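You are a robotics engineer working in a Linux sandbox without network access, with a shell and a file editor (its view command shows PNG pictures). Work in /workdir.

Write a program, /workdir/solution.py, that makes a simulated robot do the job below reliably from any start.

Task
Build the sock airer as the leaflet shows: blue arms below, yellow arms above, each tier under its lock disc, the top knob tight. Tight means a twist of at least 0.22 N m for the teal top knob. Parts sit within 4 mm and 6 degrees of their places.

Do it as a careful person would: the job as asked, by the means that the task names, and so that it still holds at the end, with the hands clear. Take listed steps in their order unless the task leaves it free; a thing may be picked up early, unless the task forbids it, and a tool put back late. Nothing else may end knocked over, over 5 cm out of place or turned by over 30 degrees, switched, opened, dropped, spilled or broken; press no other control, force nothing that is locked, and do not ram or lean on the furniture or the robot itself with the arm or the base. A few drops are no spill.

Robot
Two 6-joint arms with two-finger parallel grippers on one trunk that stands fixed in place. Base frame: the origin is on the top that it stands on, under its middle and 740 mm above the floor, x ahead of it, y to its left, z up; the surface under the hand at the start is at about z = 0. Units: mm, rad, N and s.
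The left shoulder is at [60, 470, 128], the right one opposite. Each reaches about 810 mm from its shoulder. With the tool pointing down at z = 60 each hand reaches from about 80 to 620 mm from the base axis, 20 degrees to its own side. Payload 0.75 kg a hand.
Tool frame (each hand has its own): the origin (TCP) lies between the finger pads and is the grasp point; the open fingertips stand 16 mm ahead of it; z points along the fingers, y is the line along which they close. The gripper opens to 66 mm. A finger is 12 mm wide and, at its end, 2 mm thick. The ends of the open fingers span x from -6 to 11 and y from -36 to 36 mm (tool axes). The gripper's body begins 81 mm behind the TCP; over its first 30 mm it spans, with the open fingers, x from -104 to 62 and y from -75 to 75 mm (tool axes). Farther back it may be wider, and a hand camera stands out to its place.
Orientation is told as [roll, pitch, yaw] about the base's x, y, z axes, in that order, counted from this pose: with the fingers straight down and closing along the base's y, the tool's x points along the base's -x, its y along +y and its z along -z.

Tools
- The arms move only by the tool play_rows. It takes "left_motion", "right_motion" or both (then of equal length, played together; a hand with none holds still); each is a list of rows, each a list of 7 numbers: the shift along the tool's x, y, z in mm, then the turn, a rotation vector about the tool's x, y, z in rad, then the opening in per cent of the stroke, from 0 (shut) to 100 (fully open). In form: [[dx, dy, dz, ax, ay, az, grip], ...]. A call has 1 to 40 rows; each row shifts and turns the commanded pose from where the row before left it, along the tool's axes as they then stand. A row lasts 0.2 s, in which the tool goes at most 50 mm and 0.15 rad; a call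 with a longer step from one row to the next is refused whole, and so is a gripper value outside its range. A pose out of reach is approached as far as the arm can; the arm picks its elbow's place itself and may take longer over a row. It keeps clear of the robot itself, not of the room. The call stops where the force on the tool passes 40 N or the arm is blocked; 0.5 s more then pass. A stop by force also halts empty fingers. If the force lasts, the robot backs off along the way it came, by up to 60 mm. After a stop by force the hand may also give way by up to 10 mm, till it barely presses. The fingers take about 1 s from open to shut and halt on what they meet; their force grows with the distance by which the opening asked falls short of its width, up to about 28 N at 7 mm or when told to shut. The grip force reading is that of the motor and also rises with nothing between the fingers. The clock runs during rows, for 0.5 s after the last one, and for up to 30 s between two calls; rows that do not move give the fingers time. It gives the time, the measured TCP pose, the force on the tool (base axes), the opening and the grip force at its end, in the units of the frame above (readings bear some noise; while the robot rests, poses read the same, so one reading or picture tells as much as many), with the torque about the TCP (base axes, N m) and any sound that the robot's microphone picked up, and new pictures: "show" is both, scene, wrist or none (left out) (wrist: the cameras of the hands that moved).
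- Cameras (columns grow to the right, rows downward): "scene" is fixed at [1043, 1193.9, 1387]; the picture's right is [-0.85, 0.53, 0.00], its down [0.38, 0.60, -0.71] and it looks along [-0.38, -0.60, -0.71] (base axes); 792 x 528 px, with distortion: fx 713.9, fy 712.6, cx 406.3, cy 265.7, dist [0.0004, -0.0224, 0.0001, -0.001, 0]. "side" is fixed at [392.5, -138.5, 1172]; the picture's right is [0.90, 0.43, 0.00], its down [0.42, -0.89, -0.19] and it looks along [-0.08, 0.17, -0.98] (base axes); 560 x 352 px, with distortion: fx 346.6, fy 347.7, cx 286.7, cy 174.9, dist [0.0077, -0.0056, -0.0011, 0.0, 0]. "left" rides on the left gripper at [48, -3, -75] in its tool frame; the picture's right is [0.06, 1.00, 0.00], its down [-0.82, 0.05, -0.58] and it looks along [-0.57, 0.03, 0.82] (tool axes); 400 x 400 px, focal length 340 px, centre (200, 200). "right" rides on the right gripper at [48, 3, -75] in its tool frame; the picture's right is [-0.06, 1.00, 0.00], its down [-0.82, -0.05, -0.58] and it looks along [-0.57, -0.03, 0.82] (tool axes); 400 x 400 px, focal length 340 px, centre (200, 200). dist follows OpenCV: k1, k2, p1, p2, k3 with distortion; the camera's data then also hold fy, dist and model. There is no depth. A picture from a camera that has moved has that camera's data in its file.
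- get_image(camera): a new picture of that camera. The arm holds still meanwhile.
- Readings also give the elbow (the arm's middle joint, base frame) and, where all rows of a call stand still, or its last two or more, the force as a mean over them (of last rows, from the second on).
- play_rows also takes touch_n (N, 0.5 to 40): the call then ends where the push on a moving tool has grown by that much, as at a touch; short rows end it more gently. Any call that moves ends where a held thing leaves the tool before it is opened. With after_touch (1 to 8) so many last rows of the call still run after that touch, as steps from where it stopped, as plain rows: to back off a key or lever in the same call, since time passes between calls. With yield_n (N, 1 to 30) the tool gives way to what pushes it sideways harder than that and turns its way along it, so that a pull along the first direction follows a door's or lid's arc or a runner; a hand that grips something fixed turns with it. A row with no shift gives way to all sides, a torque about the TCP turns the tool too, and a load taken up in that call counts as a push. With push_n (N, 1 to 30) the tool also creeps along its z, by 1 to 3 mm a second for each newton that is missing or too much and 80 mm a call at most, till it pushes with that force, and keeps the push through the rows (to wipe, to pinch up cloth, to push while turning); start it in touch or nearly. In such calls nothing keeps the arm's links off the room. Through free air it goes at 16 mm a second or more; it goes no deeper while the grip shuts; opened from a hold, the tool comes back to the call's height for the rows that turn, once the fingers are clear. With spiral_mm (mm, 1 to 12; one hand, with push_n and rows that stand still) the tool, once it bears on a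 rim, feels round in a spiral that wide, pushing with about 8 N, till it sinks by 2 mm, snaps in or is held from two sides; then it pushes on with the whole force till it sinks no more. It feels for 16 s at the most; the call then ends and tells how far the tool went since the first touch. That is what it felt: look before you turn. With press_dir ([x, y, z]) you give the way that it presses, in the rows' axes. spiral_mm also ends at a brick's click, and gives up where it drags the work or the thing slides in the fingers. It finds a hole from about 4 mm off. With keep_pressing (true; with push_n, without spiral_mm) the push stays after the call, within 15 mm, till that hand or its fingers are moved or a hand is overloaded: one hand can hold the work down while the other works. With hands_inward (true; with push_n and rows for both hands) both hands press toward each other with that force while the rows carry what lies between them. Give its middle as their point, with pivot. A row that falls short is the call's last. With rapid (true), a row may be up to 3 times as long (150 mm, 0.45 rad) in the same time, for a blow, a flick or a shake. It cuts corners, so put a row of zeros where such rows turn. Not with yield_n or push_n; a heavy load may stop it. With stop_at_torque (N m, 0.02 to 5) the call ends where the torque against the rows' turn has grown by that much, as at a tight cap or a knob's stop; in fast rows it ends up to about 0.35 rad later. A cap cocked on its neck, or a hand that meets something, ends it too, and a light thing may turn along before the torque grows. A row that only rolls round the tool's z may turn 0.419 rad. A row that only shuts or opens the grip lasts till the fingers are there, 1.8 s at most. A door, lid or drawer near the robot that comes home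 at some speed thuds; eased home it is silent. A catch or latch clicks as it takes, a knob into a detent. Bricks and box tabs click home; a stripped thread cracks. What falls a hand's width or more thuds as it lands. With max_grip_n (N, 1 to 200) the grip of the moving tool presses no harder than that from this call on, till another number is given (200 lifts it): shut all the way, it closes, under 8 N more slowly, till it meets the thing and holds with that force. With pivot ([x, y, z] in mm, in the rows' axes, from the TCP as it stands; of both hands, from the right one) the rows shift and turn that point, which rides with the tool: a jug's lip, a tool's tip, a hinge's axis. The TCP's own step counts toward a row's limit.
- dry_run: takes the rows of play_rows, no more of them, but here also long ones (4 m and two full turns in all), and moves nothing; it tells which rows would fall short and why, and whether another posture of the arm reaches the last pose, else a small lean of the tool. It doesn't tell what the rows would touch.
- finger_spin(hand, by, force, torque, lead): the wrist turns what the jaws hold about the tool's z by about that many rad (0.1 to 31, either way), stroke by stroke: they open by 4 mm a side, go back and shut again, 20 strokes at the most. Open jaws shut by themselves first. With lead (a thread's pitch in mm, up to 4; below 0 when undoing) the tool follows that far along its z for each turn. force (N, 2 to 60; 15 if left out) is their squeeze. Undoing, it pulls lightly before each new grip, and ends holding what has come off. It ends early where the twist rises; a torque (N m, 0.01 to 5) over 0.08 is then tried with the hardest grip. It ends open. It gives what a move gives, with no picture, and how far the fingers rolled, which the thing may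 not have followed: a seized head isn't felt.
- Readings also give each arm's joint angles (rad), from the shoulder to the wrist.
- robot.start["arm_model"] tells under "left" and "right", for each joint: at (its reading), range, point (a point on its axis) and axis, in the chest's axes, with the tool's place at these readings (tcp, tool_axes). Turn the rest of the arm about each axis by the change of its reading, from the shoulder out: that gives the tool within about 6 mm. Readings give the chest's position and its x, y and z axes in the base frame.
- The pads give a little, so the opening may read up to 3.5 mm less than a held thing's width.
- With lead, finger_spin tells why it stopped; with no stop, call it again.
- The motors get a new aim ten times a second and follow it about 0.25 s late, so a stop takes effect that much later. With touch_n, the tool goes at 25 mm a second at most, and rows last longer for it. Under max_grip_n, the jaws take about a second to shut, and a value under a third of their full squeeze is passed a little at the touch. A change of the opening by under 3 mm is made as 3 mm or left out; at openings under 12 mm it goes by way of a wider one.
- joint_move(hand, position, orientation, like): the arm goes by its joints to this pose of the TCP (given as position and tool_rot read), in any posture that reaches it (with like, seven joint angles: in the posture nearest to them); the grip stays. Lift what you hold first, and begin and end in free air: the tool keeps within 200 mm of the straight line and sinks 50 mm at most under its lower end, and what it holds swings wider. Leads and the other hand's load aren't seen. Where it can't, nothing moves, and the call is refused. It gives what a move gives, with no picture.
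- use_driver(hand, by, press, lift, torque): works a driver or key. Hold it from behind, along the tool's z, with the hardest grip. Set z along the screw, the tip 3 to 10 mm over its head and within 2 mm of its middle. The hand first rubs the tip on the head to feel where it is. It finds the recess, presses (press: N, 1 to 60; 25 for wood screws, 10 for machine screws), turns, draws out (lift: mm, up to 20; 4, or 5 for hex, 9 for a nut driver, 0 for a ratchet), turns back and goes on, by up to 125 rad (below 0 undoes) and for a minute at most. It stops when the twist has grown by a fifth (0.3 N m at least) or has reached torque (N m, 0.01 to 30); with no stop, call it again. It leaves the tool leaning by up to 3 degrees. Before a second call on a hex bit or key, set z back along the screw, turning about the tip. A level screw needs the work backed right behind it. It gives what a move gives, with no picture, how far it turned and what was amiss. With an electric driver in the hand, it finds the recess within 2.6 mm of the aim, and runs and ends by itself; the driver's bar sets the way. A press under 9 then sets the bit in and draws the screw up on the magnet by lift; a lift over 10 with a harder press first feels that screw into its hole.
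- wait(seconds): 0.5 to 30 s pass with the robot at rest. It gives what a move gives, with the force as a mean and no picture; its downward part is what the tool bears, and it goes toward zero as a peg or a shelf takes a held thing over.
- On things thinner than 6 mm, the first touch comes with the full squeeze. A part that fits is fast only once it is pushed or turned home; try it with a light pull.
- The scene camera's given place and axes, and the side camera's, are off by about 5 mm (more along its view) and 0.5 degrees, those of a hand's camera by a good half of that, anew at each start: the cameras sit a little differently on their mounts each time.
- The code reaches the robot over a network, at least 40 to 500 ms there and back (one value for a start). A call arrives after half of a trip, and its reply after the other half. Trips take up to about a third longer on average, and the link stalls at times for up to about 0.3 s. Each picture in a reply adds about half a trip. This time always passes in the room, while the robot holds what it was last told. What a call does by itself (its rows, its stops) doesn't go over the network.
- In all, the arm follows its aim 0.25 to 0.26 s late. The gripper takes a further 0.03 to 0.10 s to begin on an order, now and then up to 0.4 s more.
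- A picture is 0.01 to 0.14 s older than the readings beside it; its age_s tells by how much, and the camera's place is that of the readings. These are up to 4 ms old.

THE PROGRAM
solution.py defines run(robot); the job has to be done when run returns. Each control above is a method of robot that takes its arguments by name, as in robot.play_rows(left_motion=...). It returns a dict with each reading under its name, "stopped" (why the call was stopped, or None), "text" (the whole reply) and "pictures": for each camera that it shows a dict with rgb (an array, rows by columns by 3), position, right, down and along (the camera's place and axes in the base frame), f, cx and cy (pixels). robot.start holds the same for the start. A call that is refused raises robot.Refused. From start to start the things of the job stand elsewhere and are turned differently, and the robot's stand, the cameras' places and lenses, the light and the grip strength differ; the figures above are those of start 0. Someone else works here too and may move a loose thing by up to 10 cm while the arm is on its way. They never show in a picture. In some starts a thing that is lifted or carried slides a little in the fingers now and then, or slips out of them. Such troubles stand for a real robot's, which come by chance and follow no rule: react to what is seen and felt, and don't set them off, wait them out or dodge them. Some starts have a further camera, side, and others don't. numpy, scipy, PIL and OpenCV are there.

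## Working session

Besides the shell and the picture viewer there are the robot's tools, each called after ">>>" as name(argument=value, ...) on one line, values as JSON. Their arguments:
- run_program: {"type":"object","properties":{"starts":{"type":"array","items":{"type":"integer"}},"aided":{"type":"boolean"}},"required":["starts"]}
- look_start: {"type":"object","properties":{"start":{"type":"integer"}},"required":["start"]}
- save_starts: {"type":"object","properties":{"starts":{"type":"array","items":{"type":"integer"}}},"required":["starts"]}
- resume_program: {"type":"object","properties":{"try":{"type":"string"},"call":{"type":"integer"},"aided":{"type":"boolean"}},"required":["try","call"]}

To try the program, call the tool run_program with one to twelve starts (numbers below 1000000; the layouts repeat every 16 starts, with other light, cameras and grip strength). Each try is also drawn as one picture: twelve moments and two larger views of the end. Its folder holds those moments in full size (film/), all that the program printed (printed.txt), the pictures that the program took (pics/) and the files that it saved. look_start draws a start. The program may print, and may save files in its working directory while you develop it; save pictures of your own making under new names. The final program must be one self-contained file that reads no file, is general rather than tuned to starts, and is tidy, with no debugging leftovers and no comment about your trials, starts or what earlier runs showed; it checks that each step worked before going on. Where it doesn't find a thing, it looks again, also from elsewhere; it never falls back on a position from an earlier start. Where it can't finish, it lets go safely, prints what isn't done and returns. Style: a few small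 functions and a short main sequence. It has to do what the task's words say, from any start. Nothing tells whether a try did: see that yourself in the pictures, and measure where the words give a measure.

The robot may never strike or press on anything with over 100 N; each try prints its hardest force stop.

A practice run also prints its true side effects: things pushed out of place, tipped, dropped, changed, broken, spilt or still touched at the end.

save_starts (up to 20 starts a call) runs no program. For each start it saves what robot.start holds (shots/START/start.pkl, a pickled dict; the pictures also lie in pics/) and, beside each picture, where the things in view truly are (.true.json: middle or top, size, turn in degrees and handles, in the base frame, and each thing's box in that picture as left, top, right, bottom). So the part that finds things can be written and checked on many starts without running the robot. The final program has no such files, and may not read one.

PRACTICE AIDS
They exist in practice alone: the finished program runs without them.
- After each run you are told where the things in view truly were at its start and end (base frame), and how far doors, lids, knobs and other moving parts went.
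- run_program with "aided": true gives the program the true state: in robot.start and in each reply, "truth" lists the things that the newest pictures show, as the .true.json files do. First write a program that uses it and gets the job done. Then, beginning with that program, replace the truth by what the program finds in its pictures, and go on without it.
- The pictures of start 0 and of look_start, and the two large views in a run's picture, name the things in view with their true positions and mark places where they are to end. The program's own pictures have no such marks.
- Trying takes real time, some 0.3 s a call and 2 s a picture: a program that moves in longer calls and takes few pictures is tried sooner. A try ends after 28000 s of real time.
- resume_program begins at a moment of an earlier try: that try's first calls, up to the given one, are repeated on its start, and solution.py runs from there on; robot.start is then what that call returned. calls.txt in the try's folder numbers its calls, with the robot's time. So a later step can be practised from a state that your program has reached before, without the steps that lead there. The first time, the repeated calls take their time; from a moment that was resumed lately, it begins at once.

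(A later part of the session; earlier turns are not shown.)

```bash
cd /workdir && cat src/p5_plan.py src/p6_find.py
```

```text
# ---------------------------------------------------------------- finding room to move

FINGER_BALLS = np.array([[2.5, 1, 13, 3], [8.5, 1, 13, 3], [1, 4, 3, 5], [9, 4, 3, 5], [-2, 8, -10, 7], [11, 8, -10, 7],
                         [-6, 14, -27, 11], [12, 14, -27, 11], [-10, 19, -50, 15], [20, 19, -50, 15]], float)
BODY_BALLS = np.array([[x, y, -95, 23] for x in (-14, 12) for y in (-56, -28, 0, 28, 56)]
                      + [[44, 0, -90, 20], [-50, 0, -118, 20], [-86, 0, -114, 33], [0, 0, -140, 48], [0, 0, -195, 45]], float)
CHANCE = np.random.default_rng(0)


def tool_turn(yaw, lean):
    """The tool pointing down with its x along this yaw, and its body leaning away from its x."""
    return spin(2, yaw + np.pi) @ spin(1, lean) @ DOWN


def clearance(hand, postures, opening, skip=(), load=True):
    """How far the arm, its gripper and what it holds stay from everything else, for each posture."""
    elbow, wrist, T, _ = hand.links.chain(postures)
    balls = np.vstack([(FINGER_BALLS + [0, opening / 2, 0, 0]) * [1, side, 1, 1] for side in (1, -1)] + [BODY_BALLS])
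    if hand.held and load:
        balls = np.vstack([balls, np.pad(apply(hand.held.local(), hand.held.shape.skin), ((0, 0), (0, 1)))])
    forearm = np.moveaxis(np.linspace(elbow, wrist, 6)[:-1], 0, 1)
    points = np.concatenate([apply(T, balls[:, :3]), forearm], 1)
    radii = np.broadcast_to(np.r_[balls[:, 3], np.full(5, 42)], points.shape[:2])
    room = np.full(points.shape[:2], 40.0)
    for thing in hand.belief.things + hand.belief.fixtures:
        if thing is not hand.held and thing not in skip:
            local, skin = apply(inv(thing.pose()), points), thing.shape.skin
            close = (np.maximum(local - skin.max(0), skin.min(0) - local).max(-1) < radii + 40)
            room[close] = np.minimum(room[close], thing.shape.distance(local[close]) - radii[close])
    return room.min(1)


def between_postures(a, b, step):
    return np.linspace(a, b, 2 + int(norm((b - a) * JOINT_WEIGHT) / step))


def route(hand, goal, wanted=22):
    """Postures that lead to the goal in straight joint moves, well clear of everything, or None."""
    links = hand.links
    ends = np.array([links.inverse(hand.pose()), goal])
    opening = max(hand.width, hand.opening)
    tight = clearance(hand, ends, opening)

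    def free(postures):
        away = norm((postures[:, None] - ends) * JOINT_WEIGHT, axis=2)
        return clearance(hand, postures, opening) > np.minimum(wanted, (tight + 0.12 * away).min(1)) - 2

    if free(between_postures(*ends, 20)).all():
        return ends[1:]
    for count in (150, 600):
        share = CHANCE.uniform(-0.4, 1.4, (count, 1)).clip(0, 1)
        shake = CHANCE.normal(size=(count, 6)) * [0.25, 0.3, 0.3, 0.2, 0.25, 0.5] * CHANCE.uniform(0.15, 1.2, (count, 1))
        shake[:, 4] -= shake[:, 1] + shake[:, 2]
        vias = ends[0] + share * (ends[1] - ends[0]) + shake
        vias = vias[(links.margin(vias) > 0.05) & (links.forward(vias)[:, 2, 2] < -0.4)]
        nodes = np.vstack([ends, vias[free(vias)]])
        cost, sound = norm((nodes[:, None] - nodes) * JOINT_WEIGHT, axis=2) + 80, set()
        for _ in range(count * 2):
            _, before = dijkstra(cost, indices=1, return_predecessors=True)
            path = [0]
            while path[-1] > 1 or path == [0]:
                path.append(before[path[-1]])
            if path[-1] < 0:
                break
            for a, b in zip(path, path[1:]):
                if (a, b) not in sound and not free(between_postures(nodes[a], nodes[b], 20)).all():
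                    cost[a, b] = cost[b, a] = np.inf
                    break
                sound.add((a, b))
            else:
                return nodes[path[1:]]
    return None


def travel(hand, T):
    """Takes the tool to a pose through free air."""
    if not hand.other.parked:
        park(hand.other)
    hand.parked = False
    vias = route(hand, hand.links.inverse(T))
    if vias is None:
        raise Trouble('no free way for the %s hand' % hand.side)
    for via in vias:
        start = hand.links.inverse(hand.pose())
        count = 2 + int(max(norm((via - start) * JOINT_WEIGHT) / 40, abs(via - start).max() / 0.1))
        share = (1 - np.cos(np.linspace(0, np.pi, count + 1)[1:, None])) / 2
        if hand.follow(hand.links.forward(start + share * (via - start))) not in (None, 'out of reach'):
            raise Trouble('the %s hand met something' % hand.side)


def park(hand):
    hand.other.parked, was = True, hand.other.parked
    travel(hand, pose(hand.links.shoulder + [250, 0, 170], DOWN))
    hand.parked, hand.other.parked = True, was


def strain(hand, poses, opening, least, **options):
    """A cost for standing at each pose: it grows near the arm's limits and near things, and is infinite beyond them."""
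    postures = hand.links.inverse(poses)
    margin = hand.links.margin(postures)
    cost, ok = np.full(len(poses), np.inf), margin > 0.03
    if ok.any():
        room = clearance(hand, postures[ok], opening, **options)
        cost[ok] = np.where(room > least, 2 * np.exp(-margin[ok] / 0.12) + np.exp(-(room - least) / 5), np.inf)
    return cost


def look_at(hand, point, far, slant=0.0, heading=None):
    """A picture of a point from this far and about this slant from above, the camera on the side of the heading."""
    yaw, lean = (a.ravel() for a in np.meshgrid(np.arange(24) * 15 * DEG, np.arange(-30, 50, 7.5) * DEG))
    poses, mount = np.tile(np.eye(4), (len(yaw), 1, 1)), hand.camera.local()
    poses[:, :3, :3] = tool_turn(yaw, lean)
    sight = mount[:3, :3] @ unit(np.array([0, -0.12, 1]))
    poses[:, :3, 3] = point - poses[:, :3, :3] @ (mount[:3, 3] + far * sight)
    hand.opening = 0 if hand.held else 66
    cost = strain(hand, poses, 66, 25) + 4 * abs(np.arccos(-(poses[:, :3, :3] @ sight)[:, 2]) - slant)
    if heading is None:
        cost += norm((hand.links.inverse(poses) - hand.motors) * JOINT_WEIGHT, axis=1) / 400
    else:
        cost += abs(wrap(yaw - heading))
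    if np.isinf(cost.min()):
        raise Trouble('no place to look from')
    travel(hand, poses[cost.argmin()])
    return hand.look()

# ---------------------------------------------------------------- finding the parts

TABLE = np.array([[-110, -600], [540, 620]])
SWEEP = [(200, 0, 0, 10), (390, 70, 70, 10), (340, 330, -60, 0), (270, 500, 140, 20), (190, 260, 0, 15), (10, 220, 100, 0)]
CELL = 2.0


def likeness(view, colour):
    """How well each pixel has this colour, from 0 to 1."""
    def rise(value, low, high):
        return np.clip((value - low) / (high - low), 0, 1)

    r, g, b = np.moveaxis(view.image + 1, -1, 0)
    hue = (g - b) / np.maximum(r - b, 12)
    view.camera.tints.append(np.median(np.r_[hue[(r > 1.25 * b) & (hue < 0.62) & (r > 60)], 0.45]))
    hue = hue - np.percentile(view.camera.tints, 30)
    return {'pale': rise(b / r, 0.74, 0.86) * rise(b / r, 1.45, 1.3) * rise(g, 50, 70),
            'teal': rise(g / r, 1.1, 1.3) * rise(b / g, 1.18, 1.08),
            'blue': rise(b / r, 1.15, 1.35) * rise(b / g, 1.05, 1.15),
            'yellow': rise(hue, 0.14, 0.28) * rise((g - b) / r, 0.15, 0.25) * rise(r / g, 0.9, 1),
            'wood': rise(hue, 0.04, 0.1) * rise(b / r, 0.8, 0.72)}[colour].astype(np.float32)


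def scan(view, shape, rest):
    """Poses, like rest but for place and yaw, where the picture has the shape's colour and size, and whether it shows it all."""
    solid, eye = shape.solids[0], view.camera.pose()
    middle = apply(rest, solid.middle)
    floor = np.stack(np.meshgrid(*[np.arange(*span, CELL) for span in TABLE.T], [middle[2] + solid.half[2] / 2], indexing='ij'), -1)[:, :, 0]
    pixels = view.project(floor, eye)
    shown = clear_of(view.mask, pixels).astype(np.float32)
    colour = view.sample(pixels, likeness(view, shape.colour)) * shown
    steps = np.arange(-(count := int((norm(solid.half[:2]) + solid.radius + 14) / CELL)), count + 1) * CELL
    j, i, wide, high = cv2.boundingRect((cv2.blur(colour, (4, 4)) > 0.5).astype(np.uint8))
    floor, shown, colour = (a[max(0, i - count):i + high + count, max(0, j - count):j + wide + count] for a in (floor, shown, colour))
    patch = np.stack(np.meshgrid(steps, steps, [0], indexing='ij'), -1)[:, :, 0]
    scores, whole, yaws = [], [], [0.0] if solid.radius else np.arange(0, np.pi, (10 if shape is HOLDER else 4) * DEG)
    for yaw in yaws:
        out = Solid(-solid.half - 99 * Z, solid.half + 99 * Z, solid.radius).distance(patch @ spin(2, yaw))
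        core, band = ((a / a.sum()).astype(np.float32) for a in (out < 0, (out > 2) & (out < 12)))
        inner, outer, inner_shown, outer_shown = (cv2.filter2D(a, -1, k, borderType=0) for a in (colour, shown) for k in (core, band))
        scores.append((inner - outer * inner_shown / (outer_shown + 0.01)) / np.sqrt(inner_shown.clip(0.3)))
        whole.append(outer_shown > (0.985 if shape.period > np.pi else 0.7))
    best, found = np.max(scores, 0), []
    peaks = np.argwhere((best > 0.4) & (best == cv2.dilate(best, np.ones((13, 13)))))
    for i, j in sorted(peaks, key=lambda peak: -best[tuple(peak)])[:8]:
        k = np.argmax([score[i, j] for score in scores])
        found.append((best[i, j], pose(floor[i, j] * [1, 1, 0], yaws[k] * Z) @ pose(-middle * [1, 1, 0]) @ rest, whole[k][i, j]))
    return found


def middle_of(shape, T):
    return apply(T, shape.solids[0].middle)


def vacant(belief, shape, T):
    """Whether the middle of a shape at this pose is clear of all that is known."""
    middle = middle_of(shape, T)
    column = middle + np.outer([-20, 0, 20], Z) * (middle[2] > 25)
    return all(other.shape.distance(apply(inv(other.pose()), column)).min() > (-1 if other.shape is ROOM else 14)
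               for other in belief.things + belief.fixtures[:1])


def poles_seen(view, holder, poles):
    """Tries both ways in which the poles may stand on their holder."""
    belief, tries = view.belief, []
    start = belief.mean, belief.cov
    for side in (35, -35):
        belief.mean, belief.cov = (a.copy() for a in start)
        for pole in poles:
            pole.put(pose((side if pole.shape is LONG_POLE else -side, 0, 16)), spread([0.7, 0.7, 0.2], [0.2, 0.2, 3]), holder)
        view.see(poles, 0.4, 6)
        tries.append((min(pole.score[0] for pole in poles), belief.mean, belief.cov, [pole.base for pole in poles]))
    worse, better = sorted(tries, key=lambda t: t[0])
    if better[0] < max(0.45, worse[0] + 0.15):
        return False
    _, belief.mean, belief.cov, bases = better
    for pole, base in zip(poles, bases):
        pole.base = base
    belief.things += poles
    return True


def discover(view, parts):
    """Looks in the picture for those of the parts whose place is not known; returns places worth a better look."""
    belief, leads = view.belief, []
    poles = [part for part in parts if not part.shape.colour]
    for shape in dict.fromkeys(part.shape for part in parts if part.shape.colour):
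        missing = [part for part in parts if part.shape is shape and part not in belief.things]
        for score, T, whole in scan(view, shape, pose(50 * Z * (shape.period > np.pi))) if missing else ():
            if missing and vacant(belief, shape, T):
                missing[0].put(T, spread([40, 40, 0.3], [0.3, 0.3, {0: 0, SIXTH: 20}.get(shape.period, 3)]))
                before = belief.mean, belief.cov
                if whole and view.see(missing[:1], 0.5 if shape in (HOLDER, FOOT, DISH, KNOB) else 0.65, 12) and (shape is not HOLDER or poles_seen(view, missing[0], poles)):
                    belief.things.append(missing.pop(0))
                else:
                    belief.mean, belief.cov = before
                    leads.append((score, shape, T))
    return leads


def glance(hands, point, *how):
    """A picture of a point by the nearer hand that can take it, with all known things in it measured."""
    for hand in sorted(hands, key=lambda hand: norm(hand.links.shoulder - point)):
        try:
            view = look_at(hand, point, *how)
        except Trouble:
            continue
        view.see([thing for thing in hand.belief.things if thing.shape.colour])
        return view
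    return None


def search(hands, parts):
    """Looks over the table, and then closer at all that may be a part, till the place of each part is known."""
    belief, leads, visited = hands[0].belief, [], []
    spots = [(hand, np.array([x, side * y, 0.0]), side * turn * DEG, slant * DEG) for hand, side in zip(hands, (1, -1)) for x, y, turn, slant in SWEEP]
    while missing := [part for part in parts if part not in belief.things]:
        leads = [(score - 0.3 * sum(norm(middle_of(shape, T) - point) < 30 for point in visited), shape, T) for score, shape, T in leads
                 if any(part.shape is shape for part in missing) and vacant(belief, shape, T)]
        if spots:
            hand, point, turn, slant = spots.pop(0)
            view = glance([hand], point, 380, slant, np.arctan2(*(point - hand.links.shoulder)[1::-1]) + turn)
        elif leads and len(visited) < 30:
            _, shape, T = leads.pop(int(np.argmax([lead[0] for lead in leads])))
            again = sum(norm(middle_of(shape, T) - point) < 30 for point in visited)
            visited.append(middle_of(shape, T))
            high = shape is HOLDER
            view = glance(hands, visited[-1] + 70 * high * Z, 330, 20 * DEG * (high or again > 0), CHANCE.uniform(0, 7) if again else None)
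        else:
            raise Trouble('cannot find the ' + ', '.join(part.name for part in missing))
        leads += discover(view, parts) if view else []


def orient(hands, arms):
    """Turns each arm's frame so that it begins at the end under which the tab is seen."""
    for arm in arms:
        for attempt in range(6):
            if abs(arm.vote) < 0.3:
                heading = yaw_of(arm.pose()) + np.pi / 2 + np.pi * attempt
                view = glance(hands, middle_of(arm.shape, arm.pose()), 350, 35 * DEG, heading)
                for other in arms if view else ():
                    other.vote += tab_vote(view, other)
        if abs(arm.vote) < 0.3:
            raise Trouble('cannot tell the ends of a %s apart' % arm.name)
    for arm in arms:
        if arm.vote < 0:
            arm.put(arm.pose() @ pose(2 * arm.shape.solids[0].middle * X, np.pi * Z), spread([1, 1, 0.3], 0.3))
            arm.vote *= -1


def tab_vote(view, arm):
    """Sets the arm's ends by a picture from its side, and tells how much more its first end looks like the tab than the other does."""
    T, eye, bar = arm.pose(), view.camera.pose(), arm.shape.solids[0]
    sight, shifts = unit(apply(inv(T), eye[:3, 3]) - bar.middle), np.arange(-14, 14.1)
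    ends = np.array([(side * (bar.half[0] + out), 0, 5) for out in (-4, -2, 2, 4) for side in (-1, 1)]) + bar.middle
    pixels = view.project(apply(T, ends + shifts[:, None, None] * X), eye)
    if arm.score[0] < 0.45 or abs(sight[1]) < 0.4 or not clear_of(view.mask, pixels[8:-8]).all():
        return 0.0
    fits = view.sample(pixels, likeness(view, arm.shape.colour)) @ np.repeat([1, -1], 4)
    shift = shifts[fits > fits.max() - 0.5].mean()
    if abs(shift) > 2:
        arm.put(T := T @ pose(shift * X), spread([1.5, 1, 0.3], 0.3))
    tab = np.array([(x, 3.7 * np.sign(sight[1]), z) for x in (-2, 0, 2) for z in (-14, -12, -10)])
    patches = [tab, tab * [-1, 1, 1] + 2 * bar.middle * X, tab * [9, 1.2, 0] + bar.middle - Z]
    tones = np.log(view.sample(view.project(apply(T, patches), eye)).mean(1) + 8)
    first, other = norm((tones - 0.8 * tones.mean(1, keepdims=True))[:2] - (tones[2] - 0.8 * tones[2].mean()), axis=1)
    return (other - first) / (other + first + 0.1)


def inspect(hands, part):
    """Measures a part, and its turn, from close by; the shiny ones show well only from some sides."""
    for attempt in range(8):
        part.loosen(spread([2, 2, 0.1], [0.1, 0.1, 15 * (part.shape.period == SIXTH)]))
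        glance(hands, part.place() + part.shape.top * Z, 135, (20 + 15 * (attempt % 2)) * DEG, 2.4 * attempt if attempt else None)
        if part.score[0] > 0.72 - 0.03 * attempt:
            return
    raise Trouble('cannot see the %s well' % part.name)
```

```bash
cd /workdir && cat src/p7_skills.py
```

```text
# ---------------------------------------------------------------- taking and placing

PAD = np.array([3, 0, 12.0])
RISE = 45
LEANS = np.array([-30, -20, -10, 0, 10, 20, 30, 40, 50]) * DEG


def raised(T, height):
    T = np.array(T)
    T[..., 2, 3] += height
    return T


def copies(shape):
    """The turns that leave a shape as it was."""
    return np.array([pose(turn=angle * Z) for angle in np.arange(0, 6.28, shape.period or 15 * DEG)])


def grasps(shape):
    """Ways to hold a shape: the tool's poses in its frame, and what each costs."""
    arm = shape.period > np.pi
    yaws = (np.pi, 0) if arm else np.arange(4) * 15 * DEG if shape is HUB else (SIXTH / 2,)
    poses, costs = [], []
    for out, yaw, lean in itertools.product((16, 24, 34, 46, 60) if arm else (0,), yaws, LEANS):
        height = shape.grip if arm else max(shape.grip, 1.2 + 4.5 * np.cos(lean) + 5.1 * abs(np.sin(lean)))
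        poses.append(pose((out, 0, height), tool_turn(yaw, lean)) @ pose(-PAD))
        costs.append(2 * (lean - 0.15) ** 2 + out / 40 + 0.4 * (arm and yaw == 0))
    return np.array(poses), np.array(costs)


def opening_for(shape):
    return min(66, shape.width + 18)


def ease(hand, part, T, heights, opening, least, skip=()):
    """For each grasp: the least strain of holding the part at T and above it, and the turn of the part that gives it."""
    turns, poses = copies(part.shape), grasps(part.shape)[0]
    tools = (T @ turns[:, None] @ poses).reshape(-1, 4, 4)
    cost = np.zeros(len(tools))
    for height in heights:
        ok = np.isfinite(cost)
        cost[ok] += strain(hand, raised(tools[ok], height), opening, least, skip=(part, *skip), load=False) / len(heights)
    cost = cost.reshape(len(turns), -1)
    return cost.min(0), turns[cost.argmin(0)]


def plan(hands, part, goal, depth):
    """The best hand and grasp for taking a part to a goal, with their cost and the turn of the goal that goes with them."""
    poses, costs = grasps(part.shape)
    plans = []
    for hand in hands:
        at_start, start_turns = ease(hand, part, part.pose(), (5, RISE), opening_for(part.shape), 3)
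        at_goal, goal_turns = ease(hand, part, goal, (5, depth + 20), min(66, part.shape.width + 8), 2)
        k = np.argmin(total := costs + at_start + at_goal)
        plans.append((total[k], hand, start_turns[k] @ poses[k], goal_turns[k] @ inv(start_turns[k])))
    return min(plans, key=lambda plan: plan[0])


def confirm(view, part, doubt, wide, about=np.eye(4)):
    """Measures a part that should be in view, with a wider search if it does not fit at once."""
    for more in (doubt, wide):
        part.loosen(more, about)
        if view.see([part], 0.4 if part.shape is KNOB else 0.55):
            return True
    return False


def grab(hand, part, grasp):
    """Looks at a part from close by and grips it."""
    turns = part.shape.period > 0
    hand.opening = 66
    travel(hand, raised(part.pose() @ grasp, 60))
    wide = spread([4, 4, 0.3], [0.3, 0.3, 15 if part.shape.period == SIXTH else 3 * turns])
    for height, doubt in ((28, wide), (14, wide / 5)):
        if not confirm(hand.look(), part, doubt, wide):
            raise Trouble('the %s is not where it was' % part.name)
        hand.opening = opening_for(part.shape)
        hand.reach(raised(part.pose() @ grasp, height), 1.5)
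    hand.reach(part.pose() @ grasp, 1.3, 8, PAD, 1)
    show(hand, 'at grasp', part.pose() @ grasp)
    hand.grip(0)
    if abs(hand.width - part.shape.width) > 3:
        raise Trouble('the fingers missed the %s' % part.name)
    part.hold = grasp @ pose(PAD)
    miss = inv(hand.pose() @ pose(PAD)) @ part.pose() @ part.hold
    part.put(pose(PAD + miss[:3, 3] * [1, 0, 1], turn_of(miss) * Y) @ inv(part.hold), spread([0.7, 0.3, 0.7], [0.4, 0.5, 0.7]), hand, part.hold)
    hand.held = part


def lift(hand):
    hand.glide(raised(hand.pose(), RISE), 15)
    show(hand, 'lifted')
    check_hold(hand, hand.look())


def check_hold(hand, view):
    """Measures how the held part sits between the fingers."""
    part, was = hand.held, hand.held.local()
    if abs(hand.width - part.shape.width) > 3.5 or not confirm(view, part, spread([0.3, 0, 0.3], [0, 0.2, 0]), spread([5, 0.5, 5], [0.5, 8, 1]), part.hold):
        raise Trouble('lost hold of the ' + part.name)
    d = inv(was @ part.hold) @ part.local() @ part.hold; note('HOLD', part.name, d[:3, 3], turn_of(d) / DEG)


def peek(hand, T, thing):
    """A picture from a pose near T at which the held part hides little of the thing."""
    part, yaw = hand.held, np.arctan2(T[1, 0], T[0, 0])
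    shifts = np.array(list(itertools.product(np.arange(-60, 31, 10), np.arange(-50, 51, 10), (0, 20, 45, 80))), float)
    poses = np.array([moved(T, shift) for shift in shifts @ spin(2, yaw).T])
    eyes, points = poses @ hand.camera.local(), apply(thing.pose(), thing.shape.edges[-1][:, :3])
    shown = clear_of(hand.camera.cover(hand.fingers()), hand.camera.project(points, eyes))
    back, wider = inv(poses @ part.local()), points + 2 * unit((points - thing.place()) * [1, 1, 0])
    shown &= ~part.shape.hides(apply(back, wider), (back @ eyes)[:, None, :3, 3])
    cost = strain(hand, poses, hand.width, 6) + 5 * (1 - shown.mean(1)) + norm(shifts, axis=1) / 60
    if np.isinf(cost.min()):
        raise Trouble('no place to look from')
    note('peek', shifts[cost.argmin()], shown.mean(1)[cost.argmin()])
    travel(hand, poses[cost.argmin()])
    return hand.look()


def let_go(hand, rise):
    hand.held = None
    hand.grip(min(66, hand.width + 9))
    hand.glide(raised(hand.pose(), rise), 12)


def lower(hand, goal, depth):
    """Lowers the held part from above its guides, wriggling where it sticks; returns how far above the goal it has stopped."""
    back, tip = inv(hand.held.local()), apply(hand.held.local(), hand.held.shape.skin.min(0) * Z * (hand.held.shape.period > np.pi) / 2)

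    def height():
        return hand.miss(goal @ back, tip)[2]

    for level in (depth + 14, depth + 8, depth + 3):
        hand.reach(raised(goal, level) @ back, 0.6 if level < depth + 5 else 3, 6, tip)
        note('   level', level, hand.miss(raised(goal, level) @ back, tip))
    wriggles = 0
    while level > -3 and wriggles < 3:
        level = max(min(level, height()) - (8 if level > depth - 14 else 20), -3)
        hand.glide(raised(goal, level) @ back, 5)
        note('   level %.1f' % level, hand.miss(raised(goal, level) @ back, tip), hand.force)
        while height() > max(level + 4.5, 3) and wriggles < 3:
            wriggles, level, angles = wriggles + 1, height() - 6, np.linspace(0, 4 * np.pi, 17)[1:]
            swing = np.sin(angles / 4) * (0.8 + 0.7 * wriggles)
            hand.follow([moved(goal, [s * np.cos(a), s * np.sin(a), level], s * np.sin(1.5 * a) * 2 * DEG * Z) @ back for a, s in zip(angles, swing)])
            note('   WRIGGLE %.1f' % level, hand.miss(raised(goal, level) @ back, tip), hand.force)
    return height()


def insert(hand, base, seat, depth):
    """Puts the held part onto its seat on the base; the two first meet at this depth above the seat."""
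    part = hand.held
    guides = [base] + [thing for thing in hand.belief.things if thing is base.parent or thing.parent is base and thing.shape.period < np.pi][-2:]
    for attempt in range(4):
        above = raised(base.pose() @ seat, depth + 20) @ inv(part.local())
        view = peek(hand, above, guides[0])
        check_hold(hand, view)
        if not confirm(view, guides[0], spread([0.3, 0.3, 0.1], [0.2, 0.2, 0.5]), spread([3, 3, 0.5], [0.5, 0.5, 8])):
            raise Trouble('cannot see the ' + guides[0].name)
        view.see(guides[1:], 0.6)
        travel(hand, raised(base.pose() @ seat, depth + 20) @ inv(part.local()))
        left = lower(hand, base.pose() @ seat, depth)
        if left < 3:
            break
        hand.glide(raised(hand.pose(), depth + 20 - left), 6)
    else:
        raise Trouble('the %s does not go in' % part.name)
    note('SEATED', part.name, left, attempt)
    hand.look().see([part])
    droop = pose(9 * X, 4 * DEG * Y) @ pose(-9 * X) if part.shape.period > np.pi else np.eye(4)
    part.put(seat @ droop, spread([0.5, 0.5, 0.7], [0.5, 1.5 if part.shape.period > np.pi else 0.5, 2 * (part.shape.period > 0)]), base)
    let_go(hand, max(depth + 10, 50))
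    hand.look().see([part] + guides)
    d = inv(seat) @ part.local(); note('RESULT', part.name, d[:3, 3], turn_of(d) / DEG)


def leave(hand, height):
    """Lets go of a part that stands on the table, or this much above it."""
    part, here = hand.held, hand.held.pose()
    part.put(pose((*here[:2, 3], height), yaw_of(here) * Z), spread([2, 2, 0.3], [0.2, 0.2, 5 * (part.shape.period > 0)]))
    let_go(hand, RISE)
    hand.look().see([part])


def set_down(hand, T):
    back = inv(hand.held.local())
    travel(hand, raised(T, 40) @ back)
    for level in (16, 5):
        hand.reach(raised(T, level) @ back, 1.5, 8, PAD, 0.5)
    hand.glide(raised(T, -2) @ back, 4)
    show(hand, 'set down', T @ back)
    leave(hand, T[2, 3])


def pick(hands, part, goal, depth):
    """Grips the part so that it can go to the goal; returns the hand and the turn of the goal that suits it."""
    cost, hand, grasp, turn = plan(hands, part, goal, depth)
    note('PLAN', part.name, hand.side, cost, grasp[:3, 3], np.arccos(-grasp[2, 2]) / DEG, grasp[:3, 0])
    if np.isinf(cost):
        raise Trouble('no way to move the ' + part.name)
    grab(hand, part, grasp)
    return hand, turn


def move(hands, part, goal):
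    hand, turn = pick(hands, part, goal, 20)
    lift(hand)
    set_down(hand, goal @ turn)


def slide(hands, part, goal):
    """Slides a part that is too heavy to carry over the table, bearing a little of its weight."""
    hand, _ = pick(hands, part, goal, 20)
    aim = raised(hand.pose(), 4)
    for _ in range(12):
        shift, turn = (goal[:3, 3] - part.place()) * [1, 1, 0], wrap(yaw_of(goal) - yaw_of(part.pose()), part.shape.period)
        share = min(0.8, 20 / (norm(shift) + 1), 0.15 / (abs(turn) + 0.01))
        if norm(shift) < 5 and abs(turn) < 1.5 * DEG or gap(aim, hand.pose())[0] > 45:
            break
        last, aim = aim, moved(aim, share * shift, share * turn * Z)
        hand.follow([between(last, aim, k / 5) for k in range(1, 6)])
        show(hand, 'slid', aim)
    hand.glide(raised(hand.pose(), 1))
    show(hand, 'eased')
    leave(hand, 0)


def mount(hands, part, base, seat, depth):
    hand, turn = pick(hands, part, base.pose() @ seat, depth)
    lift(hand)
    insert(hand, base, seat @ turn, depth)
```

```bash
cd /workdir && cat src/p8_main.py; cat dev/ck.sh dev/build.sh dev/ex12.py dev/ex13.py dev/dbg.py
```

```text
# ---------------------------------------------------------------- the job

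KIT = (('foot', FOOT, 1), ('dish', DISH, 1), ('long pole', LONG_POLE, 1), ('short pole', SHORT_POLE, 1), ('hub', HUB, 2), ('lock disc', DISC, 2),
       ('knob', KNOB, 1), ('blue arm', BLUE_ARM, 6), ('yellow arm', YELLOW_ARM, 6), ('pole holder', HOLDER, 1))
SMALL = (HUB, DISC, KNOB)


def survey(robot):
    """Finds all parts; returns the hands and the parts of each shape."""
    belief = Belief()
    hands = [Hand(robot, belief, side) for side in ('left', 'right')]
    hands[0].other, hands[1].other = hands[::-1]
    kit = {shape: [Thing(belief, name, shape, np.eye(4), spread(0, 0)) for _ in range(count)] for name, shape, count in KIT}
    belief.fixtures = [Fixture(ROOM), Fixture(UNSEEN)]
    for hand in hands:
        hand.jump(raised(hand.pose(), 270 - hand.pose()[2, 3]))
    for hand in hands:
        park(hand)
    search(hands, sum(kit.values(), []))
    belief.fixtures.pop()
    for shape in (BLUE_ARM, YELLOW_ARM):
        orient(hands, kit[shape])
        slab = Shape([], [Solid((-10, -30, -50), (2 * shape.solids[0].half[0], 30, -22))])
        belief.fixtures += [Fixture(slab, arm.pose()) for arm in kit[shape]]
    return hands, kit


def leaflet(hands, kit):
    """The leaflet's steps up to the knob: the part, what it goes on, its seat there and the depth of the fit."""
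    (foot,), (dish,), (long,), (short,) = (kit[shape] for shape in (FOOT, DISH, LONG_POLE, SHORT_POLE))
    yield dish, foot, pose(22 * Z), 40
    for tier, (pole, base, height, shape) in enumerate(((long, foot, 34, BLUE_ARM), (short, long, 160, YELLOW_ARM))):
        hub, body, end = kit[HUB][tier], pole.shape.solids[0].half[2] * 2, pole.shape.top
        yield pole, base, pose(height * Z), base.shape.top + 2 - height
        yield hub, pole, pose(body * Z), end + 2 - body
        shoulder = min((hand.links.shoulder for hand in hands), key=lambda shoulder: norm(shoulder - kit[shape][0].place()))
        slots = sorted((pose(turn=k * SIXTH * Z) @ pose((18.85, 0, 24)) for k in range(6)), key=lambda slot: -norm(apply(hub.pose(), slot[:3, 3]) - shoulder))
        for arm, slot in zip(kit[shape], slots):
            yield arm, hub, slot, 20
        yield kit[DISC][tier], pole, pose((body + 35) * Z), end + 2 - body - 35


def nearest_first(kit, point):
    for parts in kit.values():
        parts.sort(key=lambda part: norm((part.place() - point)[:2]))


def in_the_way(kit, point):
    """The small parts that would lie under the airer at this point."""
    swept = kit[FOOT][0].belief.near(kit[FOOT][0].place(), point, 70)
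    return [part for shape in SMALL for part in kit[shape] if norm((part.place() - point)[:2]) < (160 if part is kit[HUB][0] else 245)
            or part in swept and norm(part.place() - point) < norm(part.place() - kit[FOOT][0].place()) + 20]


def room_at(belief, point, skip):
    """How far a point on the table is from everything that stands on it."""
    column = point * [1, 1, 0] + np.outer([12, 30], Z)
    solids = [(inv(thing.pose()), solid) for thing in belief.things + belief.fixtures if thing not in skip for solid in thing.shape.solids]
    return min(solid.distance(apply(back, column)).min() for back, solid in solids if solid is not ROOM.solids[0])


def rehearse(hands, kit, site):
    """What it would cost to build the airer with its foot at this pose."""
    belief, parts = hands[0].belief, sum(kit.values(), [])
    before = belief.mean.copy(), belief.cov.copy(), belief.things, [(part.base, part.parent) for part in parts]
    nearest_first(kit, site[:3, 3])
    costs = [0.3 * len(in_the_way(kit, site[:3, 3]))]
    belief.things = [thing for thing in belief.things if thing.shape not in SMALL]
    kit[FOOT][0].put(site, 0)
    for part, base, seat, depth in leaflet(hands, kit):
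        if part.shape in SMALL:
            belief.things.append(part)
        else:
            costs.append(min(12, plan(hands, part, base.pose() @ seat, depth)[0]))
        part.put(seat, 0, base)
    belief.mean, belief.cov, belief.things, places = before
    for part, (base, parent) in zip(parts, places):
        part.base, part.parent = base, parent
    note('site', site[:2, 3], round(yaw_of(site) / DEG), np.round(costs, 1), sum(costs))
    return sum(costs)


def choose_site(hands, kit):
    """The pose of the foot at which both hands can best reach all that they have to."""
    here, skip = kit[FOOT][0].pose(), kit[FOOT] + [part for shape in SMALL for part in kit[shape]]
    points = [np.array([x, y, 0.0]) for x in (175, 205) for y in (-40, -10, 20, 50, 80)]
    sites = [here] + [pose(point, SIXTH / 2 * Z) for point in points if room_at(hands[0].belief, point, skip) > 115]
    site = min(sites, key=lambda site: rehearse(hands, kit, site) + 1.5 * (site is not here))
    nearest_first(kit, site[:3, 3])
    return site


def free_spot(hands, part, site):
    """A pose on the table, away from the site and from other things, to which the part can be taken."""
    grid = np.array([[x, y, 0.0] for x in range(0, 500, 20) for y in range(-480, 481, 20)])
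    on_table = np.any([grid[:, 0] < x - 0.1 * abs(grid[:, 1] - y) for x, y, _ in (middle_of(t.shape, t.pose()) for t in part.belief.things)], 0)
    grid = grid[on_table & (norm(grid - site[:3, 3], axis=1) > part.shape.size + 240)]
    spots = (pose(point) for point in sorted(grid, key=lambda point: norm(point - part.place()))
             if room_at(part.belief, point, [part]) > part.shape.size + 35)
    costs = [(plan(hands, part, spot, 20)[0] + k / 50, k, spot) for k, spot in enumerate(itertools.islice(spots, 30))]
    return min(costs)[2]


def prepare(hands, kit):
    """Clears a site for the airer and stands the foot there."""
    foot = kit[FOOT][0]
    inspect(hands, foot)
    site = choose_site(hands, kit)
    for part in in_the_way(kit, site[:3, 3]):
        move(hands, part, free_spot(hands, part, site))
    for _ in range(3):
        note('FOOT', foot.place(), yaw_of(foot.pose()) / DEG, site[:3, 3], yaw_of(site) / DEG); tshow('foot')
        if norm(foot.place() - site[:3, 3]) > 12 or abs(wrap(yaw_of(foot.pose()) - yaw_of(site), SIXTH)) > 6 * DEG:
            slide(hands, foot, site)
            inspect(hands, foot)
#!/bin/bash
# ck.sh exfile checkpoint|None extra
cd /workdir; bash dev/build.sh dbg.py $1
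if [ "$2" = None ]; then echo "CK=None" >> solution.py; else echo "CK='/workdir/runs/$2.pkl'" >> solution.py; fi
echo "$3" >> solution.py
#!/bin/bash
# build.sh extra files...
cd /workdir; cat src/p*.py > solution.py
for f in "$@"; do cat dev/$f >> solution.py; done
python3 -m py_compile solution.py

def run(robot):
    robot=Recorder(robot); t0=time.process_time()
    try:
        if CK: hands,kit,done=restore(CK,robot)
        else: hands,kit=survey(robot); done=-1; checkpoint((hands,kit,done))
        if done<0 and LAST>=0:
            prepare(hands,kit); done=0; checkpoint((hands,kit,done)); tshow('foot')
        for s in itertools.islice(leaflet(hands,kit),max(done,0),max(LAST,0)):
            mount(hands,*s); done+=1; checkpoint((hands,kit,done)); tshow(s[0].name.split()[-2 if 'arm' in s[0].name else -1])
    except Trouble as e: print(e)
    note('cpu',time.process_time()-t0)

def run(robot):
    robot=Recorder(robot)
    hands,kit,done=restore(CK,robot)
    knob,short=kit[KNOB][0],kit[SHORT_POLE][0]; seat=pose(132*Z)
    hand,turn=pick(hands,knob,short.pose()@seat,14); lift(hand)
    seat=seat@turn@pose(turn=35*DEG*Z)
    view=peek(hand,raised(short.pose()@seat,32)@inv(knob.local()),short); check_hold(hand,view); view.see([short,kit[DISC][1]])
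    back=inv(knob.local()); goal=short.pose()@seat; tip=knob.local()[:3,3]
    travel(hand,raised(goal,32)@back)
    for level in (26,20,15): hand.reach(raised(goal,level)@back,0.6 if level<16 else 3,6,tip); note(level,hand.miss(goal@back,tip),hand.force)
    hand.look().see([knob,kit[DISC][1]])
    checkpoint((hands,kit,seat))
    for level in (12,9,6,3,0):
        hand.glide(raised(goal,level)@back,4); m=hand.miss(goal@back,tip); note(level,m,hand.force)
        if m[2]>level+3.5: break
    hand.look().see([knob,kit[DISC][1]])
    for k in range(N):
        z=hand.miss(goal@back,tip)[2]
        def at(a,dz): return raised(goal,z+dz)@pose(turn=a*DEG*Z)@back
        st=hand.follow([at(a,-2.5) for a in np.linspace(0,-70,15)])
        P=hand.pose(); note('stroke',k,st,hand.miss(goal@back,tip),'yaw',yaw_of(inv(goal)@knob.pose())/DEG,'F',hand.force,'T',hand.torque,hand.torque@P[:3,2],hand.width)
        if abs(hand.torque@P[:3,2])>0.35: break
        z=hand.miss(goal@back,tip)[2]
        hand.grip(42)
        if k%4==0: hand.look().see([knob,kit[DISC][1]])
        hand.follow([at(a,0) for a in np.linspace(-70,0,10)]); note('   back',hand.miss(goal@back,tip))
        hand.grip(0)
    let_go(hand,40); hand.look().see([kit[DISC][1]])

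# ---- development hooks
import pickle, os, time, zlib
np.set_printoptions(precision=2, suppress=True, linewidth=200)
DBG = {'n': 0, 'dir': '.', 'robot': None}
def note(*a):
    with open(os.path.join(DBG['dir'], 'notes.txt'), 'a') as f: print('[%d]' % (DBG['robot'].n if DBG['robot'] else 0), *a, file=f)
class Recorder:
    def __init__(s, robot):
        s.r = robot; s.start = robot.start; s.Refused = robot.Refused; s.n = 0; s.truth = robot.start.get('truth'); DBG['robot'] = s
        s.dump(('start', {}, robot.start))
    def dump(s, item):
        if isinstance(s.r, Replay): return
        with open('rec.pkl', 'ab') as f: pickle.dump(item, f)
    def __getattr__(s, name):
        if name.startswith('__'): raise AttributeError(name)
        def call(**kw):
            try: r = getattr(s.r, name)(**kw)
            except s.Refused as e:
                s.dump((name, kw, 'REFUSED ' + str(e))); note('REFUSED', name, e); raise
            s.n += 1; s.dump((name, kw, r)); s.truth = r.get('truth', s.truth)
            extra = [l for l in r['text'].split('\n') if not l.startswith(('time_s', 'left_', 'right_', 'chest', 'taken', 'stops so far')) and 'joints allow' not in l]
            if extra: note('   >>', extra)
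            return r
        return call
def records(path):
    out = []
    with open(path, 'rb') as f:
        while True:
            try: out.append(pickle.load(f))
            except EOFError: return out
class Replay:
    class Refused(Exception): pass
    def __init__(s, path): s.L = records(path); s.start = s.L[0][2]; s.i = 0
    def __getattr__(s, name):
        if name.startswith('__'): raise AttributeError(name)
        def call(**kw):
            s.i += 1
            if s.i >= len(s.L) or s.L[s.i][0] != name: raise SystemExit('replay ends at %d: %s' % (s.i, name))
            r = s.L[s.i][2]
            if isinstance(r, str): raise s.Refused(r)
            return r
        return call
def overlay(v, things, k=2):
    im = cv2.resize(v.rgb[..., ::-1], None, fx=k, fy=k, interpolation=cv2.INTER_CUBIC)
    for b, c in things:
        for u in v.outline(b)[1]: cv2.circle(im, tuple(np.round(((u + 0.5) * k - 0.5) * 16).astype(int)), 13, c, -1, cv2.LINE_AA, 4)
    return im
_see = View.see
def see(v, things, *a, **k):
    things = list(things); before = [inv(v.camera.pose()) @ t.pose() for t in things]
    seen = _see(v, things, *a, **k)
    note('see', v.camera.name, *['%s%s(%.2f,%d,%.1fmm,%.1fd)' % ('' if t in seen else '!', t.name, *getattr(t, 'score', (0, 0)), gap(b, inv(v.camera.pose()) @ t.pose())[0], gap(b, inv(v.camera.pose()) @ t.pose())[1] / DEG) for t, b in zip(things, before) if getattr(t, 'score', (0, 0))[1] > 0])
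    v.shown = getattr(v, 'shown', {}); v.shown.update({t: (0, 0, 255) if t in seen else (255, 0, 255) for t in things})
    v.tag = getattr(v, 'tag', DBG['robot'].n if DBG['robot'] else 0)
    cv2.imwrite(os.path.join(DBG['dir'], 'v%04d_%s.jpg' % (v.tag, v.camera.name)), overlay(v, v.shown.items()), [1, 85])
    return seen
View.see = see
def show(h, tag='', T=None):
    P = h.pose(); e = ''
    if T is not None: e = 'err %s %s' % (P[:3, 3] - T[:3, 3], turn_of(P @ inv(T)) / DEG)
    note(tag, h.side, 't', h.reply['time_s'], P[:3, 3], e, 'F', h.force, 'T', h.torque, 'w', h.width)
def truth(name=None):
    return [t for t in DBG['robot'].truth or [] if name is None or name in t['name']]
def tshow(name):
    note('   truth', [(t['name'][:9], t['centre'], t['yaw'], t['tilt']) for t in truth(name)])
def down(yaw, tilt=0.):
    return pose(turn=yaw * Z)[:3, :3] @ pose(turn=-tilt * Y)[:3, :3] @ DOWN
import io
def _named(): return {k: v for k, v in globals().items() if isinstance(v, (Shape, type)) and k[0] != '_'}
def checkpoint(state):
    names = {id(v): k for k, v in _named().items()}
    class P(pickle.Pickler):
        def persistent_id(s, o): return 'robot' if o is DBG['robot'] else names.get(id(o))
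    with open(os.path.join(DBG['dir'], 'ck%04d.pkl' % DBG['robot'].n), 'wb') as f: P(f).dump((DBG['robot'].n, state))
    note('CHECKPOINT')
def restore(path, robot=None):
    class U(pickle.Unpickler):
        def persistent_load(s, k): return robot if k == 'robot' else globals()[k]
    n, state = U(open(path, 'rb')).load()
    if robot is not None: robot.n = n
    return state
```

```bash
cd /workdir && ls runs/021_start15 | head -50; cat runs/021_start15/notes.txt | cut -c1-260 | head -120
```

```text
calls.txt
ck0730.pkl
film
film.png
notes.txt
pics
printed.txt
rec.pkl
solution.py
v0702_left.jpg
v0706_left.jpg
v0713_left.jpg
v0717_left.jpg
v0730_left.jpg
v0736_left.jpg
v0739_left.jpg
v0756_left.jpg
v0773_left.jpg
v0790_left.jpg
v0807_left.jpg
v0824_left.jpg
v0841_left.jpg
[699] PLAN knob left 0.5738603353458327 [ 6.08 -6.08 16.89] 29.99999999999999 [-0.61  0.61  0.5 ]
[702] see left knob(0.59,64,1.2mm,0.0d)
[706] see left knob(0.74,64,0.3mm,0.0d)
[710] at grasp left t 1339.8 [131.88 317.63  16.49] err [-0.39 -0.95 -0.45] [-0.4   0.03 -0.13] F [ 1.6 -3.7  2.8] T [ 0.   -0.15 -0.04] w 49.8
[712] lifted left t 1343.2 [131.1  319.48  62.37]  F [ 0.   1.  -3.1] T [-0.1  -0.04  0.  ] w 32.7
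[713] see left knob(0.69,44,0.5mm,0.0d)
[713] HOLD knob [0.45 0.11 0.09] [ 0.01 -0.01  0.02]
[713] peek [-20.  40.   0.] 1.0
[717] see left knob(0.60,44,0.2mm,0.0d)
[717] HOLD knob [ 0.14 -0.03 -0.04] [-0.01  0.01 -0.02]
[717] see left short pole(0.70,28,0.7mm,0.1d) lock disc(0.98,71,0.7mm,0.2d)
[722] 26 [ 0.19  1.13 20.83] [-0.8 -4.5  1.7]
[724] 20 [ 0.84  1.21 17.24] [ 0.4  3.7 -3.7]
[729] 15 [-0.22 -0.02 12.36] [ 0.1  6.6 -4.4]
[730] see left knob(0.67,44,0.0mm,0.0d) lock disc(1.00,40,0.3mm,0.0d)
[730] CHECKPOINT
[731] 12 [0.84 2.46 8.82] [ 0.2 -8.2  4.8]
[732] 9 [-0.03  2.32  6.4 ] [ 0.7 -4.7  1.7]
[733] 6 [0.77 3.45 5.29] [-0.7 -7.3  7. ]
[734] 3 [1.09 3.63 5.1 ] [-0.4 -6.   6.5]
[735] 0 [-1.42  3.35  4.8 ] [-0.1 -1.5  8.7]
[736] see left knob(0.65,44,0.0mm,0.0d) lock disc(0.94,41,2.7mm,0.1d)
[737] stroke 0 None [-0.31  4.99  5.22] yaw -66.9998262855441 F [-0.4 -4.2  6.2] T [0.1  0.   0.07] -0.04564052204930499 32.7
[739] see left !knob(0.20,64,0.0mm,0.0d) lock disc(1.00,47,0.9mm,0.1d)
[740]    back [-3.02  0.25  4.51]
[742] stroke 1 None [-2.17  2.61  4.93] yaw -67.02297170283579 F [ 0.1 -3.5  4.2] T [-0.03  0.04  0.03] -0.04962441434680736 30.6
[744]    back [-3.31  0.42  3.92]
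[746] stroke 2 None [-2.55  2.69  4.25] yaw -67.0073798157091 F [ 0.2 -3.7  5.3] T [0.14 0.07 0.06] -0.06533790700560697 32.7
[748]    back [-3.92  1.1   3.92]
[750] stroke 3 None [-1.42  2.52  4.01] yaw -66.72837652813304 F [ 0.7 -3.3  4.4] T [0.11 0.02 0.05] -0.03657095060496197 30.9
[752]    back [-4.17  1.    2.5 ]
[754] stroke 4 None [-2.37  2.82  3.3 ] yaw -66.73927136857378 F [ 0.3 -4.6  5.1] T [0.1  0.04 0.08] -0.07331921143613747 32.7
[756] see left !knob(0.24,63,0.0mm,0.0d) lock disc(1.00,46,0.4mm,0.1d)
[757]    back [-3.67  1.46  1.29]
[759] stroke 5 None [-1.5   2.62  1.93] yaw -66.93075089265011 F [ 0.4 -3.5  5.4] T [0.12 0.06 0.08] -0.08036633933387509 30.6
[761]    back [-3.71  1.29  0.39]
[763] stroke 6 None [-2.14  3.32  1.24] yaw -66.56243819777629 F [ 1.4 -3.6  4.5] T [0.06 0.02 0.09] -0.07823446428743276 32.7
[765]    back [-3.86  1.22  0.49]
[767] stroke 7 None [-1.79  3.2   1.63] yaw -66.50036238195369 F [ 0.9 -4.   4.8] T [0.05 0.01 0.05] -0.040237435254314634 30.6
[769]    back [-3.82  1.92  0.39]
[771] stroke 8 None [-1.9   2.97  1.36] yaw -66.72233840827491 F [ 1.3 -3.1  5.7] T [0.04 0.03 0.05] -0.05149365506219763 32.7
[773] see left !knob(0.19,64,0.0mm,0.0d) lock disc(1.00,47,0.6mm,0.1d)
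[774]    back [-4.08  2.28  1.1 ]
[776] stroke 9 None [-1.86  3.56  1.98] yaw -66.61767243242309 F [ 1.5 -3.   4.5] T [ 0.02 -0.01  0.07] -0.0525461946444344 30.6
[778]    back [-5.05  1.24  0.59]
[780] stroke 10 None [-2.56  3.04  1.7 ] yaw -66.72165787280085 F [ 0.  -1.   3.9] T [0.   0.01 0.07] -0.06516264519334937 32.7
[782]    back [-4.33  0.78  1.6 ]
[784] stroke 11 None [-2.32  2.61  2.22] yaw -66.53992817732524 F [ 1.5 -3.7  4. ] T [0.06 0.05 0.05] -0.05803120527015382 30.9
[786]    back [-4.17  1.76  1.  ]
[788] stroke 12 None [-1.5   3.6   2.13] yaw -66.50789463071742 F [ 1.4 -3.8  5. ] T [ 0.04 -0.1   0.05] 0.011076082568472772 32.7
[790] see left !knob(0.19,63,0.0mm,0.0d) lock disc(1.00,47,0.5mm,0.1d)
[791]    back [-4.97  2.45  1.4 ]
[793] stroke 13 None [-2.41  3.74  2.19] yaw -66.40191642624538 F [ 0.7 -4.1  4.1] T [ 0.05 -0.02  0.11] -0.07778671674882694 30.9
[795]    back [-4.76  1.86  1.61]
[797] stroke 14 None [-2.41  3.98  2.54] yaw -66.563108456697 F [ 0.  -2.4  5.5] T [ 0.01 -0.07  0.05] -0.007881560976971494 32.7
[799]    back [-4.59  1.74  1.81]
[801] stroke 15 None [-2.93  3.64  2.59] yaw -66.69124915064134 F [ 1.9 -4.5  4.8] T [0.07 0.   0.03] -0.015189201330131815 30.9
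[803]    back [-5.23  2.34  2.32]
[805] stroke 16 None [-2.38  4.11  3.  ] yaw -66.37152367037137 F [ 1.1 -4.2  4. ] T [ 0.08 -0.09  0.08] -0.013405468379942566 32.4
[807] see left !knob(0.20,64,0.0mm,0.0d) lock disc(0.98,47,1.0mm,0.1d)
[808]    back [-5.46  3.66  2.72]
[810] stroke 17 None [-1.55  4.01  3.87] yaw -66.40619393766254 F [ 0.3 -3.3  3.9] T [ 0.2  -0.07  0.1 ] -0.021222918918408724 30.9
[812]    back [-6.15  1.96  4.23]
[814] stroke 18 None [-3.07  4.1   4.69] yaw -66.28871700292953 F [ 0.7 -2.8  4.1] T [0.08 0.   0.09] -0.06521635517593004 31.5
[816]    back [-5.9   3.02  5.95]
[818] stroke 19 None [-2.1   4.46  6.42] yaw -66.41966176247402 F [ 1.3 -1.7  4.5] T [ 0.08 -0.11  0.07] 0.0043636403255385 30.9
[820]    back [-6.5   2.1   6.56]
[822] stroke 20 None [-2.91  4.57  7.84] yaw -66.79007843886521 F [ 1.4 -2.3  4.2] T [ 0.05 -0.06  0.02] 0.01878380210424806 31.5
[824] see left !knob(0.14,63,0.0mm,0.0d) lock disc(0.98,48,0.8mm,0.0d)
[825]    back [-5.87  3.18  8.27]
[827] stroke 21 None [-1.7   4.63  9.01] yaw -66.55817120428682 F [ 1.2 -3.7  3.6] T [ 0.17 -0.15  0.07] 0.037649486808801064 31.2
[829]    back [-6.08  2.91  8.99]
[831] stroke 22 None [-3.17  4.44  9.61] yaw -66.42276167481236 F [ 0.9 -3.3  3.4] T [ 0.15 -0.03  0.05] -0.005658304055263156 31.5
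[833]    back [-6.94  3.31 10.2 ]
[835] stroke 23 None [-2.36  5.57 10.87] yaw -66.73725188999211 F [ 0.2 -1.7  2.7] T [ 0.05 -0.11  0.07] -7.611310258984948e-05 31.2
[837]    back [-7.3   1.94 11.41]
[841] see left lock disc(0.95,26,2.4mm,0.1d)
```

```bash
cd /workdir && python3 - <<'E'
import pickle
L=[]
with open('runs/021_start15/rec.pkl','rb') as f:
    while True:
        try: L.append(pickle.load(f))
        except EOFError: break
print(len(L))
print(L[-1][2]['text'])
for t in L[-1][2].get('truth',[]): print(t)
E
cat runs/021_start15/printed.txt | head -30; ls start0 start0/pics; ls runs
```

```text
143
taken
{'name': 'airer foot', 'centre': [174.0, 18.0, 31.0], 'size': [180.0, 180.0, 62.0], 'yaw': 151.0, 'tilt': 0, 'foot_top_z': [0.0, 62.0]}
{'name': 'teal drip dish', 'centre': [174.0, 18.0, 37.0], 'size': [200.0, 200.0, 30.0], 'yaw': -48.0, 'tilt': 0, 'foot_top_z': [22.0, 52.0]}
{'name': 'long airer pole', 'centre': [174.0, 18.0, 129.0], 'size': [26.0, 26.0, 189.0], 'yaw': 27.0, 'tilt': 0, 'foot_top_z': [34.0, 223.0]}
{'name': 'white hub', 'centre': [174.0, 18.0, 161.0], 'size': [57.0, 57.0, 24.0], 'yaw': -35.0, 'tilt': 0, 'foot_top_z': [149.0, 173.0]}
{'name': 'long blue arm', 'centre': [166.0, -66.0, 156.0], 'size': [144.0, 10.0, 54.0], 'yaw': -95.0, 'tilt': 2, 'foot_top_z': [127.0, 185.0]}
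{'name': 'long blue arm', 'centre': [97.0, -17.0, 156.0], 'size': [144.0, 10.0, 54.0], 'yaw': -155.0, 'tilt': 2, 'foot_top_z': [126.0, 185.0]}
{'name': 'long blue arm', 'centre': [243.0, -31.0, 156.0], 'size': [144.0, 10.0, 54.0], 'yaw': -35.0, 'tilt': 2, 'foot_top_z': [126.0, 185.0]}
{'name': 'long blue arm', 'centre': [105.0, 67.0, 156.0], 'size': [144.0, 10.0, 54.0], 'yaw': 145.0, 'tilt': 2, 'foot_top_z': [127.0, 185.0]}
{'name': 'long blue arm', 'centre': [251.0, 53.0, 156.0], 'size': [144.0, 10.0, 54.0], 'yaw': 25.0, 'tilt': 2, 'foot_top_z': [127.0, 185.0]}
{'name': 'long blue arm', 'centre': [182.0, 102.0, 156.0], 'size': [144.0, 10.0, 54.0], 'yaw': 85.0, 'tilt': 2, 'foot_top_z': [126.0, 185.0]}
{'name': 'grey lock disc', 'centre': [175.0, 19.0, 322.0], 'size': [58.0, 58.0, 10.0], 'yaw': -90.0, 'tilt': 0, 'foot_top_z': [317.0, 327.0]}
{'name': 'short airer pole', 'centre': [174.0, 18.0, 267.0], 'size': [26.0, 26.0, 143.0], 'yaw': -157.0, 'tilt': 0, 'foot_top_z': [195.0, 338.0]}
{'name': 'white hub', 'centre': [174.0, 18.0, 292.0], 'size': [57.0, 57.0, 24.0], 'yaw': 138.0, 'tilt': 0, 'foot_top_z': [280.0, 304.0]}
{'name': 'short yellow arm', 'centre': [187.0, 78.0, 288.0], 'size': [98.0, 10.0, 54.0], 'yaw': 78.0, 'tilt': 2, 'foot_top_z': [259.0, 317.0]}
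{'name': 'short yellow arm', 'centre': [128.0, 59.0, 288.0], 'size': [98.0, 10.0, 54.0], 'yaw': 138.0, 'tilt': 2, 'foot_top_z': [259.0, 317.0]}
{'name': 'short yellow arm', 'centre': [233.0, 37.0, 288.0], 'size': [98.0, 10.0, 54.0], 'yaw': 18.0, 'tilt': 2, 'foot_top_z': [259.0, 317.0]}
start0:
pics

start0/pics:
000_left.json
000_left.png
000_right.json
000_right.png
000_scene.json
000_scene.png
000_side.json
000_side.png
002_start13
003_start13
004_start13
005_start12
005_start3
005_start8
006_start3
006_start8
007_start13
008_start15
009_start0
009_start9
010_start0
010_start14
010_start15
010_start6
011_start1
011_start15
012_start1
012_start15
013_start1
013_start15
014_start15
015_start15
016_start15
017_start15
018_start15
019_start14
019_start15
019_start4
019_start7
020_start12
020_start14
020_start2
020_start3
020_start4
020_start7
021_start15
```

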